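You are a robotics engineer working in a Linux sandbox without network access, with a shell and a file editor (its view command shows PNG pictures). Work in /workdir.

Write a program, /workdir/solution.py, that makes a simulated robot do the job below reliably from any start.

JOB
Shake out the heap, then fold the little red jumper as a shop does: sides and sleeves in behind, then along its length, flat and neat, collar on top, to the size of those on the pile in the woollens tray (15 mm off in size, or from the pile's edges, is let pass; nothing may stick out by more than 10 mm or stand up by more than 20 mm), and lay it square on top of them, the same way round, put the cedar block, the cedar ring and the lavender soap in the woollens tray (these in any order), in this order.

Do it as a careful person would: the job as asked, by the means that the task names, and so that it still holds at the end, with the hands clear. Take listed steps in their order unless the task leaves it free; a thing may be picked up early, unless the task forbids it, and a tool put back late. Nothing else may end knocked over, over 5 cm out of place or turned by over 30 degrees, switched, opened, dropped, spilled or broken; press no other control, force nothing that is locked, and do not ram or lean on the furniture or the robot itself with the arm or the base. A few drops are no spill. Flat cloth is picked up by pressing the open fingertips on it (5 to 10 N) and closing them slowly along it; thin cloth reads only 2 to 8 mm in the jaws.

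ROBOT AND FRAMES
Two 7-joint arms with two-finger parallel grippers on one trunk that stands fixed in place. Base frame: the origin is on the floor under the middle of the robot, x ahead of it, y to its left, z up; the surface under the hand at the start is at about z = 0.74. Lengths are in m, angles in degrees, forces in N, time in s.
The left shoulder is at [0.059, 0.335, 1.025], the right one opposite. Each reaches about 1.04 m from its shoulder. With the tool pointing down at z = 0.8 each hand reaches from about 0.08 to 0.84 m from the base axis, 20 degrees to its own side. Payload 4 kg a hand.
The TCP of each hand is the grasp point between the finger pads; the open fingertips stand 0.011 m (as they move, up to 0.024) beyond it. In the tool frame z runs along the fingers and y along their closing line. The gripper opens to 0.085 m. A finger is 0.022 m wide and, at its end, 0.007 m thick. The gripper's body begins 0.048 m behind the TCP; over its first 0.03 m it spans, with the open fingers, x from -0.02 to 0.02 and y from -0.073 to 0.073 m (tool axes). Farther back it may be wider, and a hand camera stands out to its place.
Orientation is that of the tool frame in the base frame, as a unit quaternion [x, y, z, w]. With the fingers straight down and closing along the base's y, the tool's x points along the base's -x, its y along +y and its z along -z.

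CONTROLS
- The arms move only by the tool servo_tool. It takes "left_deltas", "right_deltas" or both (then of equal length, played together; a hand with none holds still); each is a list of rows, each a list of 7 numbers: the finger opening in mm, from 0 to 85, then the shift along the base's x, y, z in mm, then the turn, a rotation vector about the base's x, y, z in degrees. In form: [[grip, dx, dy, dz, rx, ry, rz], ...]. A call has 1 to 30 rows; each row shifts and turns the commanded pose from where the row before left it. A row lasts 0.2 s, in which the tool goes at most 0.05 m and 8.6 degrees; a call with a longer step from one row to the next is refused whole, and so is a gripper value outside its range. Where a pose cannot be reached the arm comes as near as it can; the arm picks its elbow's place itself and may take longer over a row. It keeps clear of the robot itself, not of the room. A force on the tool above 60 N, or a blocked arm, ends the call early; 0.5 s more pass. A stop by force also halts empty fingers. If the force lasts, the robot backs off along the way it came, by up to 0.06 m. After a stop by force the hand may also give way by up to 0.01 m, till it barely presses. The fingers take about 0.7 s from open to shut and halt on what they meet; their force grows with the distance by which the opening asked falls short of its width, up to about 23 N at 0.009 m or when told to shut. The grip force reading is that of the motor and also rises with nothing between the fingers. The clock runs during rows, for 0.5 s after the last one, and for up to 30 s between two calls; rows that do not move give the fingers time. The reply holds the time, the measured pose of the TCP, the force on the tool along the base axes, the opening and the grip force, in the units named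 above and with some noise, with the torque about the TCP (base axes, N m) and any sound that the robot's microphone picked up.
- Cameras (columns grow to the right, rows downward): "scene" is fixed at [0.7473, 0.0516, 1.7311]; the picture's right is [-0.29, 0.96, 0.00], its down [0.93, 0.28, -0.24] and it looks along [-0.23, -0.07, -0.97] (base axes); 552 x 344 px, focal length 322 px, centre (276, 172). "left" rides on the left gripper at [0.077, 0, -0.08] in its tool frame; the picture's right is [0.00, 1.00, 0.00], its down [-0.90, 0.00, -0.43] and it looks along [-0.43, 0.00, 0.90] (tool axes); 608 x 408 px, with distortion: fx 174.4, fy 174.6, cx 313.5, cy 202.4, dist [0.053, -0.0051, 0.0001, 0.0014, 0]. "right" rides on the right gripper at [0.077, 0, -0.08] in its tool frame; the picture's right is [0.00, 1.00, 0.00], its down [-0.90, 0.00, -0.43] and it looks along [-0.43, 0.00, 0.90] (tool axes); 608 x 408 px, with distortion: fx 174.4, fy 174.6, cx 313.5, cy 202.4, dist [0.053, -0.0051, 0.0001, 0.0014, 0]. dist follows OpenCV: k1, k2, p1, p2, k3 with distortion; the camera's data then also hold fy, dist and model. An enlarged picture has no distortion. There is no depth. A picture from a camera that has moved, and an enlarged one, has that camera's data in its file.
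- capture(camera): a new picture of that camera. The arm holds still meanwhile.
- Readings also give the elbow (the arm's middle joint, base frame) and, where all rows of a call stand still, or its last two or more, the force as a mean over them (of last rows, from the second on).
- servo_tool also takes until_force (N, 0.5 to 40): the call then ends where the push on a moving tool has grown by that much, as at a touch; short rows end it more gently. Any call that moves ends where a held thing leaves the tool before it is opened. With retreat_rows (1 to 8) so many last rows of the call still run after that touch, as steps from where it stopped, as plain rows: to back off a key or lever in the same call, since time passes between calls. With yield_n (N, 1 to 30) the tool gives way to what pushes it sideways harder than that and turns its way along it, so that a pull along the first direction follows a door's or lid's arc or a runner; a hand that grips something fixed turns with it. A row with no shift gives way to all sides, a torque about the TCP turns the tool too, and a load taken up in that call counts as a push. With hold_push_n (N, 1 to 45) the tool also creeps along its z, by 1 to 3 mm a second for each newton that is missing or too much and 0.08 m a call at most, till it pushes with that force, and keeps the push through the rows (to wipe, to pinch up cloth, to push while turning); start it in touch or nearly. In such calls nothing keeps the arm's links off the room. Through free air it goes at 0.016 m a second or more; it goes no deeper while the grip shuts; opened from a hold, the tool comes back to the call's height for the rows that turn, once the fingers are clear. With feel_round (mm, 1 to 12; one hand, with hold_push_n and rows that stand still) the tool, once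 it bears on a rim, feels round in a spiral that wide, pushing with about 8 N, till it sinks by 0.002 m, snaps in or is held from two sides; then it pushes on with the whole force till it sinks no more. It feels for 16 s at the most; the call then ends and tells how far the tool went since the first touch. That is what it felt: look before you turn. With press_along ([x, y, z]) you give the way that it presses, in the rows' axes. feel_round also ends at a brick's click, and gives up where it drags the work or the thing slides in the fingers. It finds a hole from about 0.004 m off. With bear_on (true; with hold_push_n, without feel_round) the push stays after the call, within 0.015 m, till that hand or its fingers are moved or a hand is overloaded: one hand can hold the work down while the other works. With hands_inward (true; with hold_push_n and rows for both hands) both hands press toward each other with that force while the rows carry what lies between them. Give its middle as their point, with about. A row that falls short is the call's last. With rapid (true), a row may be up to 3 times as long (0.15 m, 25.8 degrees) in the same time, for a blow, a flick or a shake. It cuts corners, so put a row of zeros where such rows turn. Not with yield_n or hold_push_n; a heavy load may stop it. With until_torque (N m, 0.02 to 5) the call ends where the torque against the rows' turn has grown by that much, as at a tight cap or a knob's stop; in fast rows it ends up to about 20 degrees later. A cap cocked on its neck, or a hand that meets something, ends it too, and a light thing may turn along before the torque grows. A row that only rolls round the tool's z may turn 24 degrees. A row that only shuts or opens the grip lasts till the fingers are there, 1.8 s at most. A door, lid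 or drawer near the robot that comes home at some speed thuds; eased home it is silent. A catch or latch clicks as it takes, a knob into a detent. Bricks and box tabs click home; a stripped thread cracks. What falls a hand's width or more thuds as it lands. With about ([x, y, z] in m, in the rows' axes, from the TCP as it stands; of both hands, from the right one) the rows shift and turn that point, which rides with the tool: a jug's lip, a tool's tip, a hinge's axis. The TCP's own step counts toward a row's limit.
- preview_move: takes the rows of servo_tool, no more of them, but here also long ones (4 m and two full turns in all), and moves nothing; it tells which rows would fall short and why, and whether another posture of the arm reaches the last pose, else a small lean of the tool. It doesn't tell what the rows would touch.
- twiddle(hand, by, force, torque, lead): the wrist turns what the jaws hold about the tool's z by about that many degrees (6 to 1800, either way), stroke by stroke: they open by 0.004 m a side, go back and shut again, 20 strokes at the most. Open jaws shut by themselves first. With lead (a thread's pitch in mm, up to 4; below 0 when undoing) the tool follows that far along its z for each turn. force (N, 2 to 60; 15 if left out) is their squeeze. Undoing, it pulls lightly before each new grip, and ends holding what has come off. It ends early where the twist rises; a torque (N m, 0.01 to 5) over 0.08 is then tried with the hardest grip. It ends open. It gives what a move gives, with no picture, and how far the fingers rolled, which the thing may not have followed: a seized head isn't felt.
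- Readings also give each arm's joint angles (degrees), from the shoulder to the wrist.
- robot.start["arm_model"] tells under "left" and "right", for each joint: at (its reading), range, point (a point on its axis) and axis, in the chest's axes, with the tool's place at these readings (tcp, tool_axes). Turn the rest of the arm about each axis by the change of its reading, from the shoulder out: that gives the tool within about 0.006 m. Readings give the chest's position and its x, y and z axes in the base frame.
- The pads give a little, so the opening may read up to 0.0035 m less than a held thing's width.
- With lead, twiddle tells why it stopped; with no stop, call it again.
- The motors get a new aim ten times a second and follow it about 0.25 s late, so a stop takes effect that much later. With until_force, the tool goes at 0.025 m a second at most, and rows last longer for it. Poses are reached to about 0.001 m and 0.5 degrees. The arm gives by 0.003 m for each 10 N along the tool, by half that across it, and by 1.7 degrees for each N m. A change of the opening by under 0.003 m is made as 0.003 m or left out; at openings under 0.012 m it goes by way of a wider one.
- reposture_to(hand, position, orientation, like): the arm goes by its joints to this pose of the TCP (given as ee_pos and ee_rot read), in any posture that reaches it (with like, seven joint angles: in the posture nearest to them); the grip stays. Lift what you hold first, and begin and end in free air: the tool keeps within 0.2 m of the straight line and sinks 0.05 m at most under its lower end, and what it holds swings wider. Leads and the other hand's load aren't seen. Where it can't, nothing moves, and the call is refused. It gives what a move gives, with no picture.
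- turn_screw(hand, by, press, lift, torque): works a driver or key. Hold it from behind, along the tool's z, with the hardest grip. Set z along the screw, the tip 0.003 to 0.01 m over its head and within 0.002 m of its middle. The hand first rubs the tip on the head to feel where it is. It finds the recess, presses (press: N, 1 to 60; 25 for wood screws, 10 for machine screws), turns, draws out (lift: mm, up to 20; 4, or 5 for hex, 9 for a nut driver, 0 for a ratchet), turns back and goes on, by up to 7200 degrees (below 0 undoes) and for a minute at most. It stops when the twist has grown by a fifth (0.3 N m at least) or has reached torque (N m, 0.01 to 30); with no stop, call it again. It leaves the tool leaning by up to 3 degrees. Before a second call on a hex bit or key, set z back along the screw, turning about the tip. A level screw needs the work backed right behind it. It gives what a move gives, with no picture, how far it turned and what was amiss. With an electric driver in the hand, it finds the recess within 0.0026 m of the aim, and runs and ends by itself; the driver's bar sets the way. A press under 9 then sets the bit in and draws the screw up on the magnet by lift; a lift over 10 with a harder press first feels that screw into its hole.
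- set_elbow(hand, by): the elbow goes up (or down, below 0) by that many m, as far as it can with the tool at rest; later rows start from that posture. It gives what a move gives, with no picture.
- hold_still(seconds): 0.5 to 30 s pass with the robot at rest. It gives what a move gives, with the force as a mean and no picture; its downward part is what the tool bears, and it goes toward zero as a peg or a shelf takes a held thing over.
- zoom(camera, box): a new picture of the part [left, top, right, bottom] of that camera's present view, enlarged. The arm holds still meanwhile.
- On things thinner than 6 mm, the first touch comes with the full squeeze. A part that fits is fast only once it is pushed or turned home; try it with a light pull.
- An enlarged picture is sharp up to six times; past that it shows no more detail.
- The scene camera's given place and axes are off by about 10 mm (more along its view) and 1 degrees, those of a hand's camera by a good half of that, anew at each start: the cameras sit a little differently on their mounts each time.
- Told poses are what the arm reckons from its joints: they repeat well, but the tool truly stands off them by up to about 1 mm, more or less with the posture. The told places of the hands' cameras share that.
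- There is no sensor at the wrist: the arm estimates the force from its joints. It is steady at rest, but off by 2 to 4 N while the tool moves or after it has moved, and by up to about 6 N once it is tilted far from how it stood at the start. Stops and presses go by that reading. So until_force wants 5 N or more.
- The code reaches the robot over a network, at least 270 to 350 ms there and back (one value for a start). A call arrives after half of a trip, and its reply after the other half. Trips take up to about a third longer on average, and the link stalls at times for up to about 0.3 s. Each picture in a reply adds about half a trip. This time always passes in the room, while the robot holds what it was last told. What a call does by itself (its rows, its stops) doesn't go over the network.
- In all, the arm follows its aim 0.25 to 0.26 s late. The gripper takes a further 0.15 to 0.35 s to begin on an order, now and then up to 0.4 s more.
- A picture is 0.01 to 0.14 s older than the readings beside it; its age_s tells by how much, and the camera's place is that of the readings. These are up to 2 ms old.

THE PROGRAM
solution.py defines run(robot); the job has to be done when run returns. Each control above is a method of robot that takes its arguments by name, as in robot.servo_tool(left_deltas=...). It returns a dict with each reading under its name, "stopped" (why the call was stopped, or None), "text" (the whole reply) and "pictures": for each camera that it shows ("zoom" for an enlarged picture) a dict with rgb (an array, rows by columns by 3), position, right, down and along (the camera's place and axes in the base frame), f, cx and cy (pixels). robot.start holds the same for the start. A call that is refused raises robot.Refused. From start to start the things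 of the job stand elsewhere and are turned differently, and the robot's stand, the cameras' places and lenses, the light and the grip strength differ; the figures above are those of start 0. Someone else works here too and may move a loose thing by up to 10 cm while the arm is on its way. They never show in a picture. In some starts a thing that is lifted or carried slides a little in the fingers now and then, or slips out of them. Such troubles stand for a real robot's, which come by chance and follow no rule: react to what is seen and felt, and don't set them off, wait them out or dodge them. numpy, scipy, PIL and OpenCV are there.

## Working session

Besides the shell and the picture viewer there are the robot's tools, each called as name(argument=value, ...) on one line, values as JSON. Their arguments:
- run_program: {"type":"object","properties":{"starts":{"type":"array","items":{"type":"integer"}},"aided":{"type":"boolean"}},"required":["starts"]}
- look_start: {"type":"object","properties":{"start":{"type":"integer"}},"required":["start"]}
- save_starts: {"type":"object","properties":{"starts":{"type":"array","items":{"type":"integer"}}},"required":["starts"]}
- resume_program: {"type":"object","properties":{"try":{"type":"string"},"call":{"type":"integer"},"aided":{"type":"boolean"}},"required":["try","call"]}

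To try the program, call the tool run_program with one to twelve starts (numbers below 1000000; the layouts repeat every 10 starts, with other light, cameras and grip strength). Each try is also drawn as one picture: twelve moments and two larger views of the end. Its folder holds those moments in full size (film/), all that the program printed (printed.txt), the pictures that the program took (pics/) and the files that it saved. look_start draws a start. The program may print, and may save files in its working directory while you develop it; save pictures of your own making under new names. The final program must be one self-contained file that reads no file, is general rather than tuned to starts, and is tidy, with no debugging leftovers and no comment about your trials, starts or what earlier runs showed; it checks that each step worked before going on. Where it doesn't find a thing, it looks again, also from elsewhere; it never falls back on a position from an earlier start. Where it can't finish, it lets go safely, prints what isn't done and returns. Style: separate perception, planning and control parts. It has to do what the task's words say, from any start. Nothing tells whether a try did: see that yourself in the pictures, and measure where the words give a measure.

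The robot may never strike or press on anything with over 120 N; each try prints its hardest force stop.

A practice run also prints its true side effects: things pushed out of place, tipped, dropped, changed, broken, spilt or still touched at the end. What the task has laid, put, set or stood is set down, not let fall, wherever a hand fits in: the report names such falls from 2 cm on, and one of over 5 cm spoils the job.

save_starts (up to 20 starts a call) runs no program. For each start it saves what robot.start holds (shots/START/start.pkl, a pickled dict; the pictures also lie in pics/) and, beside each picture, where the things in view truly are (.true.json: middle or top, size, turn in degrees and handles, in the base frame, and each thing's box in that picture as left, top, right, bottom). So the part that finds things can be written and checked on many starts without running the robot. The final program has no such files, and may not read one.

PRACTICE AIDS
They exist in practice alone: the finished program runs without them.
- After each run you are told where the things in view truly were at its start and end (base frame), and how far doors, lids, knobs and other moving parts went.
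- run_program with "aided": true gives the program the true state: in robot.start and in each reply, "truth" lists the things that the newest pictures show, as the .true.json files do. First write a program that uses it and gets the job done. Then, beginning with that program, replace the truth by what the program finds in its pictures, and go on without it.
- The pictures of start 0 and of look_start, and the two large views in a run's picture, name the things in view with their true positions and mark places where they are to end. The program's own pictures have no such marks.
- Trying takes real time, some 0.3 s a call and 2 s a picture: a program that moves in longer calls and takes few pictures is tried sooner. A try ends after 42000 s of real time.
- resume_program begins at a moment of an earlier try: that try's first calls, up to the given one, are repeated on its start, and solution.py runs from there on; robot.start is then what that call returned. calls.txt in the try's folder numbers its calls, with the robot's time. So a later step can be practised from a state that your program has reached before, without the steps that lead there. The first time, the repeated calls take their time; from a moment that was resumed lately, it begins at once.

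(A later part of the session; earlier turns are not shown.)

View /tmp/a.png

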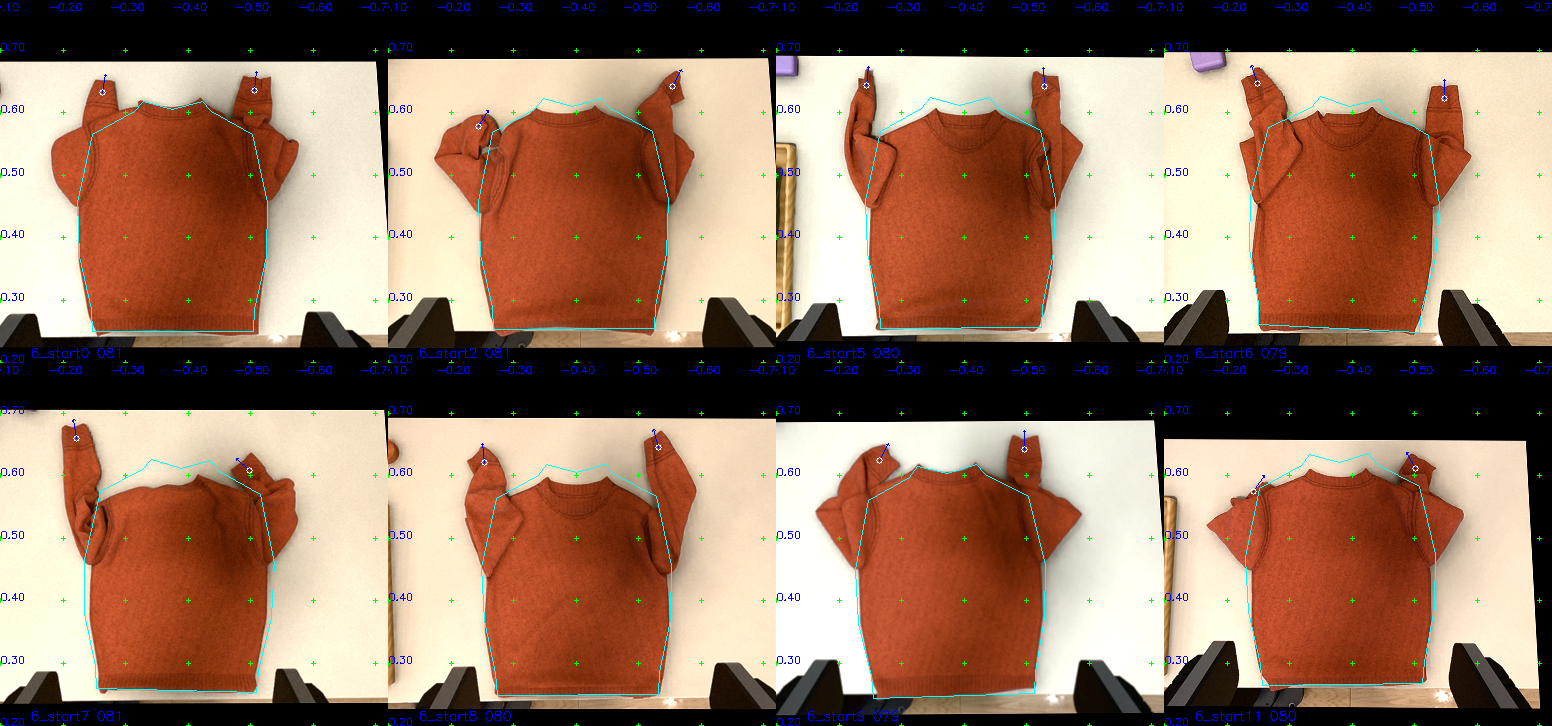

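```bash
cd /workdir/dev; wc -l src/*.py; cat src/00_head.py src/10_camera.py
```

```text
   68 src/00_head.py
  101 src/10_camera.py
   90 src/15_things.py
   63 src/17_tray.py
  143 src/20_cloth.py
  133 src/30_tool.py
  134 src/50_control.py
  211 src/60_job.py
  943 total
"""Shake out a jumper, fold it, lay it on the pile and put the small things in the tray.

Parts: geometry, perception (pictures in, measures out), planning (measures in,
hand paths out), control (hand paths to the robot) and the job that ties them up.
Lengths are in metres, angles in degrees and finger openings in millimetres.
"""
from dataclasses import dataclass, replace

import cv2
import numpy as np
from scipy import ndimage
from scipy.optimize import least_squares
from scipy.spatial.transform import Rotation

HANDS = ("left", "right")
OTHER = {"left": "right", "right": "left"}
SIDE = {"left": 1, "right": -1}
SHOULDER = {"left": np.array([0.059, 0.335, 1.025]), "right": np.array([0.059, -0.335, 1.025])}
TABLE = 0.74
UP = np.array([0.0, 0.0, 1.0])


class Setback(Exception):
    """A step did not come out as it should."""


# ---------------------------------------------------------------- geometry

def norm(v):
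    return float(np.linalg.norm(v))


def unit(v):
    return np.asarray(v, float) / (norm(v) + 1e-12)


def azimuth(v):
    return float(np.degrees(np.arctan2(v[1], v[0])))


def heading(angle):
    return np.array([np.cos(np.radians(angle)), np.sin(np.radians(angle))])


def wrap(angle, period=360):
    return (angle + period / 2) % period - period / 2


def above(xy, height):
    return np.array([xy[0], xy[1], TABLE + height])


@dataclass
class Frame:
    """A frame on the table: v runs along the azimuth `angle`, u to the left of that."""
    origin: np.ndarray
    angle: float

    @property
    def axes(self):
        return np.array([heading(self.angle + 90), heading(self.angle)])

    def world(self, uv):
        return self.origin + np.asarray(uv, float) @ self.axes

    def local(self, xy):
        return (np.asarray(xy, float)[..., :2] - self.origin) @ self.axes.T


# -------------------------------------------------------------- perception

class View:
    """A picture with its camera; `mount` (turn, shift) corrects the camera's told place."""

    def __init__(self, picture, mount=np.zeros(6)):
        self.picture = picture
        self.rgb = picture["rgb"]
        told = np.array([picture["right"], picture["down"], picture["along"]]).T
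        self.axes = told @ Rotation.from_rotvec(mount[:3]).as_matrix()
        self.position = picture["position"] + told @ mount[3:]
        self.focal = np.array([picture["f"], picture.get("fy", picture["f"])])
        self.centre = np.array([picture["cx"], picture["cy"]]) - 0.5
        self.dist = np.array(picture.get("dist", np.zeros(5)), float)

    def project(self, points):
        p = (np.atleast_2d(points) - self.position) @ self.axes
        x, y = (p[:, :2] / np.maximum(p[:, 2:], 1e-3)).T
        k1, k2, p1, p2, k3 = self.dist
        r2 = np.minimum(x * x + y * y, 6.0)
        gain = 1 + r2 * (k1 + r2 * (k2 + r2 * k3))
        bent = np.c_[x * gain + 2 * p1 * x * y + p2 * (r2 + 2 * x * x),
                     y * gain + 2 * p2 * x * y + p1 * (r2 + 2 * y * y)]
        return bent * self.focal + self.centre

    def rays(self, pixels):
        flat = ((np.asarray(pixels, float) - self.centre) / self.focal).reshape(-1, 1, 2)
        xy = cv2.undistortPoints(flat, np.eye(3), self.dist).reshape(-1, 2)
        return np.c_[xy, np.ones(len(xy))] @ self.axes.T

    def on_plane(self, pixels, height):
        rays = self.rays(pixels)
        along = (TABLE + height - self.position[2]) / np.minimum(rays[:, 2:], -1e-3)
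        return (self.position + rays * along)[:, :2]

    def box(self, points):
        """The part of the picture that holds these points."""
        pixels = self.project(points)
        size = np.array(self.rgb.shape[1::-1])
        low = np.clip(pixels.min(0), 0, size - 20)
        high = np.clip(pixels.max(0), low + 20, size)
        return [int(v) for v in (*low, *high)]


class Plan:
    """A view redrawn as seen from straight above: rows run along v, columns along u."""

    def __init__(self, view, frame, u_range, v_range, height, step=0.001):
        self.view, self.frame, self.step, self.height = view, frame, step, height
        self.corner = np.array([u_range[0], v_range[0]])
        grid = np.stack(np.meshgrid(np.arange(*u_range, step), np.arange(*v_range, step)), -1)
        xy = frame.world(grid.reshape(-1, 2))
        pixels = view.project(np.c_[xy, np.full(len(xy), TABLE + height)])
        pixels = pixels.reshape(grid.shape).astype(np.float32)
        self.uv = grid
        self.rgb = cv2.remap(view.rgb.astype(np.float32), pixels, None, cv2.INTER_LINEAR)
        self.seen = np.all((pixels >= 0) & (pixels <= np.array(view.rgb.shape[1::-1]) - 1), axis=-1)

    def world(self, cells):
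        """Table points of cells given as (column, row)."""
        return self.frame.world(self.corner + np.asarray(cells, float) * self.step)

    def points(self, mask):
        return self.frame.world(self.uv[mask])

    def sample(self, layer, xy):
        cells = (self.frame.local(xy) - self.corner) / self.step
        return ndimage.map_coordinates(layer.astype(np.float32), [cells[..., 1], cells[..., 0]], order=1)


BASE = Frame(np.zeros(2), 0.0)


def disc(radius):
    return cv2.getStructuringElement(cv2.MORPH_ELLIPSE, (2 * int(radius) + 1,) * 2)


def opened(mask, radius):
    return cv2.morphologyEx(mask.astype(np.uint8), cv2.MORPH_OPEN, disc(radius)) > 0


def closed(mask, radius):
    return cv2.morphologyEx(mask.astype(np.uint8), cv2.MORPH_CLOSE, disc(radius)) > 0


def grown(mask, radius):
    return cv2.dilate(mask.astype(np.uint8), disc(radius)) > 0


def largest(mask):
    count, labels, stats, _ = cv2.connectedComponentsWithStats(mask.astype(np.uint8))
    return labels == 1 + np.argmax(stats[1:, cv2.CC_STAT_AREA]) if count > 1 else mask


def red_mask(rgb):
    """The red jumper: a strictly red core, with the blurred rim that lies round it."""
    r, g, b = cv2.split(cv2.GaussianBlur(rgb.astype(np.float32), (0, 0), 0.8))
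    core = largest(opened(closed((g < 0.56 * r) & (b < 0.5 * r) & (r > 22), 2), 1))
    return core | (grown(core, 2) & (g < 0.66 * r) & (r > 22))
```

```bash
cd /workdir/dev; cat src/20_cloth.py
```

```text
# The jumper lying flat, in a frame at the middle of its hem with v toward the collar.
HEM_WIDTH = 0.257
HALF_BODY = np.array([[0.1285, 0], [0.131, 0.035], [0.149, 0.12], [0.152, 0.206], [0.128, 0.316],
                      [0.061, 0.352], [0.047, 0.369], [0, 0.356]])
ARMPIT, NECK_BASE, COLLAR_TIP, COLLAR_TOP = HALF_BODY[[3, 5, 6, 7]]
FRONT_SEAM, BACK_SEAM = 0.056, 0.016     # how far the collar's seams dip below the base of the neck


class Cloth:
    """The jumper's outline as seen from above."""

    def __init__(self, view, u_range=(-1.15, 0.05), v_range=(0.15, 0.95), height=0.004, step=0.0015):
        self.view = view
        self.plan = Plan(view, BASE, u_range, v_range, height, step)
        red, _ = tints(self.plan)
        self.mask = largest(opened(closed(self.plan.seen & (red > 0.42) & (self.plan.rgb[..., 0] > 16), 2), 1))
        self.points = self.plan.points(self.mask)
        self.area = len(self.points) * step ** 2

    def covers(self, xy):
        return self.plan.sample(self.mask, xy) > 0.5

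    def outline(self):
        lines = cv2.findContours(self.mask.astype(np.uint8), cv2.RETR_EXTERNAL, cv2.CHAIN_APPROX_NONE)[0]
        return self.plan.world(max(lines, key=len)[:, 0])

    def edge(self, start, direction, reach):
        """How far from `start` the cloth ends toward an azimuth (`reach` if it doesn't)."""
        steps = np.arange(0, reach, 0.001)
        bare = ~self.covers(start + steps[:, None] * heading(direction))
        return steps[np.argmax(bare)] if bare.any() else reach

    def side(self, frame, side, places):
        """How far from the frame's v axis the cloth ends on one side, at each of these places along it."""
        return np.array([self.edge(frame.world([0, v]), frame.angle + 90 * side, 0.3) for v in places])

    def ends(self, frame, start, places):
        """Where along v the cloth ends behind and ahead of `start`, at each of these places across."""
        return np.array([[start + way * self.edge(frame.world([u, start]), frame.angle + 90 - 90 * way, 0.35)
                          for u in places] for way in (-1, 1)])

    def thickest(self):
        depth = cv2.distanceTransform(self.mask.astype(np.uint8), cv2.DIST_L2, 3)
        return self.plan.points(depth > 0.8 * depth.max()).mean(0)

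    def corners(self, leg=0.022):
        """The outline's outward corners, each with the direction in which it points."""
        line = self.outline()
        count = int(leg / self.plan.step)
        a, b = np.roll(line, count, 0) - line, np.roll(line, -count, 0) - line
        a, b = (side / (np.linalg.norm(side, axis=1, keepdims=True) + 1e-9) for side in (a, b))
        sharpness = np.sum(a * b, axis=1)
        peaks = (sharpness > -0.62) & (sharpness == ndimage.maximum_filter1d(sharpness, count, mode="wrap"))
        found = [(line[i], -unit(a[i] + b[i])) for i in np.flatnonzero(peaks)]
        return [(xy, out) for xy, out in found if not self.covers((xy + 0.008 * out)[None])[0]]


@dataclass
class End:
    """The end of a strand of cloth: where to pinch it, the azimuth it points to and its width there."""
    xy: np.ndarray
    angle: float
    width: float


def strand_end(points, direction):
    """The end that lies farthest in a direction."""
    tip = points[np.argmax(points @ direction)]
    points = points[np.linalg.norm(points - tip, axis=1) < 0.11]
    close = np.linalg.norm(points - tip, axis=1) < 0.065
    for _ in range(3):
        behind = (points[close] @ direction).max() - points @ direction
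        end, stem = points[close & (behind < 0.035)], points[(behind > 0.04) & (behind < 0.075)]
        if len(stem):
            direction = unit(direction + unit(end.mean(0) - stem.mean(0)))
    frame = Frame(end.mean(0), azimuth(direction))
    uv = frame.local(end)
    return End(frame.world([0, np.percentile(uv[:, 1], 95) - 0.018]), frame.angle, np.ptp(uv[:, 0]))


def strand_width(cloth, end, behind):
    """The width of the cloth a way behind one of its ends."""
    uv = Frame(end.xy, azimuth(end.xy - cloth.points.mean(0))).local(cloth.points)
    return np.sum(np.abs(uv[:, 1] + behind) < 0.01) * cloth.plan.step ** 2 / 0.02


def find_hem(cloth, collarward):
    """The frame of the jumper by its hem, and the hem's width; None if no hem shows."""
    best, corners = None, cloth.corners()
    for a, a_out in corners:
        for b, b_out in corners:
            width, frame = norm(a - b), Frame((a + b) / 2, azimuth(a - b) - 90)
            if not 0.2 < width < 0.285 or abs(wrap(frame.angle - collarward)) > 45:
                continue
            across = np.linspace(-0.42, 0.42, 25) * width
            inside = np.mean([cloth.covers(frame.world(np.c_[across, 0 * across + v])) for v in (0.02, 0.04, 0.08)])
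            outside = np.mean(cloth.covers(frame.world(np.c_[across, 0 * across - 0.015])))
            square = (a_out @ heading(frame.angle + 135) + b_out @ heading(frame.angle - 135)) / 2
            score = inside - outside + square - 8 * abs(width - HEM_WIDTH)
            if score > (best[0] if best else 1.25):
                best = score, frame, width
    return best and best[1:]


def fit_body(cloth, frame):
    """The frame set true by the body's sides, and how far the outline falls short of a flat body's."""
    places = np.linspace(0.03, 0.18, 16)
    for _ in range(2):
        left, right = (cloth.side(frame, side, places) for side in (1, -1))
        slope, shift = np.polyfit(places, (left - right) / 2, 1)
        frame = Frame(frame.world([shift, 0]), frame.angle + np.degrees(np.arctan(slope)))
    frame = Frame(frame.world([0, np.median(cloth.ends(frame, 0.1, np.linspace(-0.09, 0.09, 7))[0])]), frame.angle)
    narrow = np.abs(2 * np.interp(places, *HALF_BODY[:4, ::-1].T) - left - right).max()
    short = COLLAR_TOP[1] - cloth.ends(frame, 0.2, [-0.025, 0, 0.025])[1].min()
    return frame, max(narrow, short)


def seam_scores(view, frame):
    """How clearly the front's and the back's collar seam show."""
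    plan = Plan(view, frame, (-0.09, 0.09), (0.24, 0.39), 0.005)
    light = np.log(plan.rgb[..., 0] + 4)
    lines = np.clip(cv2.GaussianBlur(light, (0, 0), 4) - cv2.GaussianBlur(light, (0, 0), 1.3), -0.1, 0.1)
    turns = np.radians(np.linspace(-48, 48, 41))
    scores = []
    for dip in (FRONT_SEAM, BACK_SEAM):
        seam = np.c_[NECK_BASE[0] * np.sin(turns), NECK_BASE[1] - dip * np.cos(turns)]
        scores.append(max(np.percentile(plan.sample(lines, frame.world(seam + [u, v])), 30)
                          for u in np.arange(-0.016, 0.017, 0.002) for v in np.arange(-0.018, 0.01, 0.001)))
    return scores


def find_cuff(cloth, frame, side):
    """The far end of the sleeve on one side of the flat body, and how far from its armpit that lies."""
    uv = frame.local(cloth.points) * [side, 1]
    body = np.interp(uv[:, 1], *HALF_BODY[:7, ::-1].T)
    outside = uv[:, 0] > np.maximum(body + 0.008, 0.075)
    if outside.sum() < 100:
        return None, 0.0
    sleeve, armpit = cloth.points[outside], frame.world(ARMPIT * [side, 1])
    end = strand_end(sleeve, unit(sleeve[np.argmax(np.linalg.norm(sleeve - armpit, axis=1))] - armpit))
    return end, norm(end.xy - armpit)
```

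```bash
cd /workdir/dev; cat src/30_tool.py src/50_control.py
```

```text
# ---------------------------------------------------------------- planning

WRIST = 0.3095       # from the wrist's centre to the TCP
ARM_SPAN = 0.705     # the wrist stays this near its shoulder
FAST, BRISK, EASY, SLOW = 0.12, 0.075, 0.045, 0.02   # metres a row


@dataclass
class Aim:
    """Where a hand is to be; what is None stays as it is."""
    pos: np.ndarray = None
    rot: Rotation = None
    grip: float = None


@dataclass
class Step:
    """A straight stretch of the path of one hand or both."""
    aims: dict
    speed: float = EASY
    rows: int = 1


def tool(camera, lean=0.0, toward=None):
    """Fingers down with the camera on the side of an azimuth, then leant toward an azimuth."""
    x, y = heading(camera if toward is None else toward)
    upright = Rotation.from_euler("z", camera, degrees=True) * Rotation.from_euler("x", 180, degrees=True)
    return Rotation.from_rotvec(np.radians(lean) * np.array([y, -x, 0])) * upright


def wrist_span(hand, pos, rot):
    return norm(pos - WRIST * rot.apply(UP) - SHOULDER[hand])


def within_reach(hand, pos, rot):
    """The orientation, leant away from the shoulder just as far as the arm needs."""
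    out = pos - SHOULDER[hand]
    fingers = rot.apply(UP)
    allowed = np.arccos(np.clip((out @ out + WRIST ** 2 - ARM_SPAN ** 2) / (2 * WRIST * norm(out)), -1, 1))
    excess = np.arccos(np.clip(fingers @ unit(out), -1, 1)) - allowed
    return Rotation.from_rotvec(unit(np.cross(fingers, out)) * excess) * rot if excess > 0 else rot


def tip_reach(opening):
    """How far the fingertips stand beyond the TCP."""
    return float(np.interp(opening, [0, 20, 40, 60, 85], [0.0237, 0.0237, 0.0221, 0.0186, 0.0105]))


def tips_at(xy, height, rot, opening=0):
    """The TCP's place that brings the fingertips over xy with their lowest corner at that height."""
    corner = 0.011 * abs(rot.apply([1, 0, 0])[2])
    return above(xy, height + corner) - tip_reach(opening) * rot.apply(UP)



@dataclass
class Pinch:
    """A pinch of cloth: its middle on the table, the tool's orientation and the opening it starts from."""
    xy: np.ndarray
    rot: Rotation
    opening: float = 40
    floor: float = -0.003     # the height that the fingertips are sent to


def pinch_tool(hand, xy, camera, least=0.0):
    """Jaws level and the camera toward an azimuth, leant that way as far as the reach needs."""
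    out = azimuth(xy - SHOULDER[hand][:2])
    for swing in (0, 10, 20, 30, 45, 60):
        toward = camera + np.clip(wrap(out - camera), -swing, swing)
        for lean in np.arange(least, 33 + swing / 4, 2):
            rot = tool(toward, lean)
            if wrist_span(hand, tips_at(xy, 0.03, rot), rot) < ARM_SPAN:
                return rot
    raise Setback(f"the {hand} hand can't reach the cloth")


def pinch_steps(pinches):
    """Down onto the cloth with open fingers, then slowly shut, the fingertips keeping their height."""
    def stage(part, lift=0.0, lagging=0.0):
        return {hand: Aim(tips_at(p.xy, p.floor + lift, p.rot, min(part + lagging, 1) * p.opening), p.rot,
                          part * p.opening) for hand, p in pinches.items()}

    count = 4 if max(p.opening for p in pinches.values()) > 50 else 3
    closing = [Step(stage(1 - row / count, lagging=1 / count)) for row in range(1, count + 1)]
    return [Step(stage(1, 0.035), EASY), Step(stage(1), SLOW), Step(stage(1)), *closing, Step(stage(0), rows=2)]


def pair(middle, height, span, line=90.0, lean=25.0, pitch=0.0, twist=0.0, grip=None):
    """Both hands with their fingertips `span` apart, the left one toward the azimuth `line`.

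    The fingers lean toward each other by `lean` and, by `pitch`, toward the line's right.
    """
    aims = {}
    for hand in HANDS:
        inward = line + 90 + 90 * SIDE[hand]
        xy = np.asarray(middle) - span / 2 * heading(inward)
        rot = Rotation.from_rotvec(-np.radians(pitch) * np.r_[heading(line), 0]) \
            * tool(inward + SIDE[hand] * twist, lean, inward)
        for _ in range(4):
            rot = within_reach(hand, tips_at(xy, height, rot), rot)
        aims[hand] = Aim(tips_at(xy, height, rot), rot, grip)
    return aims


def single(hand, xy, height, rot, grip=None):
    """One hand with its fingertips at a place."""
    for _ in range(4):
        rot = within_reach(hand, tips_at(xy, height, rot), rot)
    return {hand: Aim(tips_at(xy, height, rot), rot, grip)}


def pause(hands, rows, grip=None):
    return Step({hand: Aim(grip=grip) for hand in hands}, rows=rows)


def raised(aims, by):
    return {hand: Aim(aim.pos + by * UP, aim.rot) for hand, aim in aims.items()}


def let_go(aims, opening=30, lift=0.05):
    """Opens the hands where they stand and lifts them off."""
    return [pause(aims, 1, opening), pause(aims, 3), Step(raised(aims, lift), 0.025)]


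REST = Aim(np.array([0.44, 0.12, 1.0]), tool(-60, 20), 85)
SIDE_WATCH = {"left": Aim(np.array([0.42, 0.02, 0.98]), tool(-90, 55), 85),
              "right": Aim(np.array([0.36, -0.71, 1.04]), tool(0, 15, 90), 85)}


def over(xy):
    """The right hand's pose for a picture of the table round a point."""
    return Aim(np.array([xy[0] - 0.07, xy[1], 1.13]), tool(0, 20), 85)

# ----------------------------------------------------------------- control

class Arms:
    """Plays steps as servo rows, keeps the commanded poses and takes pictures."""

    POSTURE = {"left": [-5, 35, -50, 88, 15, 65, 10], "right": [-55, 33, -70, 92, 28, 78, -12]}

    def __init__(self, robot):
        self.robot = robot
        self.reply = robot.start
        self.settled = set()
        self.mount = {camera: np.zeros(6) for camera in (*HANDS, "scene")}
        self.aim = {hand: Aim(*self.measured(hand), min(85.0, round(self.width(hand)))) for hand in HANDS}

    def measured(self, hand):
        return np.array(self.reply[hand + "_ee_pos"]), Rotation.from_quat(self.reply[hand + "_ee_rot"])

    def width(self, hand):
        return 1000 * self.reply[hand + "_width"]

    def force(self, hand):
        return np.array(self.reply[hand + "_wrist_force"])

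    def pos(self, hand):
        return self.aim[hand].pos.copy()

    def look(self, camera):
        return View(self.robot.capture(camera=camera)["pictures"][camera], self.mount[camera])

    def look_closer(self, camera, view, points):
        """An enlarged picture of the points; `view` is that camera's present view."""
        reply = self.robot.zoom(camera=camera, box=view.box(points))
        return View(reply["pictures"]["zoom"], self.mount[camera])

    def reposture(self, hand, aim):
        """Takes a free hand to a pose in its working posture, from which servo moves let it drift."""
        pos, rot = self.measured(hand)
        if hand in self.settled and norm(pos - aim.pos) < 0.005 and (rot * aim.rot.inv()).magnitude() < 0.02:
            return
        try:
            self.reply = self.robot.reposture_to(hand=hand, position=aim.pos.tolist(),
                                                 orientation=aim.rot.as_quat().tolist(), like=self.POSTURE[hand])
        except self.robot.Refused as refusal:
            print('refused', refusal)
            self.go(Step({hand: aim}, BRISK))
        self.aim[hand] = Aim(*self.measured(hand), self.aim[hand].grip)
        self.settled.add(hand)

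    def move(self, *steps, touching=False, **options):
        """Plays the steps. Returns None if all went through, else why they ended."""
        hands = [hand for hand in HANDS if any(hand in step.aims for step in steps)]
        track = [{hand: self.aim[hand] for hand in hands}]
        for step in steps:
            track += self._divide(track[-1], step)
        for first in range(0, len(track) - 1, 30):
            ended = self._play(track[first + 1:first + 31], touching or first + 31 < len(track), options)
            if ended:
                return ended
        return None

    def go(self, *steps, **options):
        """Plays steps that have to go through."""
        ended = self.move(*steps, **options)
        if ended:
            raise Setback(f"a move ended early: {ended}")

    def holds(self, hand):
        return self.aim[hand].grip == 0 and self.width(hand) > 0.7

    def tips(self, hand):
        aim = self.aim[hand]
        return aim.pos + tip_reach(aim.grip) * aim.rot.apply(UP)

    def pinch(self, pinches, *before):
        """Pinches cloth with one hand or both; returns the hands that came up empty."""
        steps = pinch_steps(pinches)
        self.go(*before, Step(raised(steps[0].aims, 0.02), BRISK), Step(steps[0].aims, EASY))
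        if self.move(*steps[1:], touching=True):
            self.move(Step(steps[-1].aims, rows=3), touching=True)
        return [hand for hand in pinches if not self.holds(hand)]

    @staticmethod
    def _stride(a, b):
        return b.pos - a.pos, (b.rot * a.rot.inv()).as_rotvec(degrees=True)

    def _divide(self, start, step):
        """The poses of a step, row by row."""
        turn_limit = 8.4 if step.speed <= EASY else 22.0
        count = step.rows
        while True:
            poses = [{} for _ in range(count)]
            worst = 0.0
            for hand, first in start.items():
                given = {k: v for k, v in vars(step.aims.get(hand, Aim())).items() if v is not None}
                goal = replace(first, **given)
                goal.rot = within_reach(hand, goal.pos, goal.rot)
                shift, turn = self._stride(first, goal)
                last = first
                for row, pose in enumerate(poses, 1):
                    part = row / count
                    pos = first.pos + part * shift
                    rot = within_reach(hand, pos, Rotation.from_rotvec(part * turn, degrees=True) * first.rot)
                    pose[hand] = Aim(pos, rot, first.grip + part * (goal.grip - first.grip))
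                    moved, turned = self._stride(last, pose[hand])
                    worst = max(worst, norm(moved) / step.speed, norm(turned) / turn_limit)
                    last = pose[hand]
            if worst <= 1 or count >= 120:
                return poses
            count = min(120, max(count + 1, int(np.ceil(count * worst))))

    def _play(self, poses, touching, options):
        rows = {}
        for hand in poses[0]:
            aims = [self.aim[hand]] + [pose[hand] for pose in poses]
            strides = [self._stride(a, b) for a, b in zip(aims, aims[1:])]
            rows[hand + "_deltas"] = [[float(np.clip(aim.grip, 0, 85)), *(1000 * shift).tolist(), *turn.tolist()]
                                      for aim, (shift, turn) in zip(aims[1:], strides)]
            if any(norm(shift) > 0.0499 or norm(turn) > 8.55 for shift, turn in strides):
                options = dict(options, rapid=True)
        self.reply = self.robot.servo_tool(**rows, **options)
        self.settled -= set(poses[0])
        ended = self.reply["stopped"]
        for hand, aim in poses[-1].items():
            pos, rot = self.measured(hand)
            miss, twist = map(norm, self._stride(aim, Aim(pos, rot)))
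            if miss > 0.014 or twist > 5:
                ended = ended or "fell short"
            if ended:
                self.aim[hand] = Aim(pos, rot, aim.grip)
            else:
                self.aim[hand] = aim if touching or miss < 0.0025 else replace(aim, pos=pos)
        return ended
```

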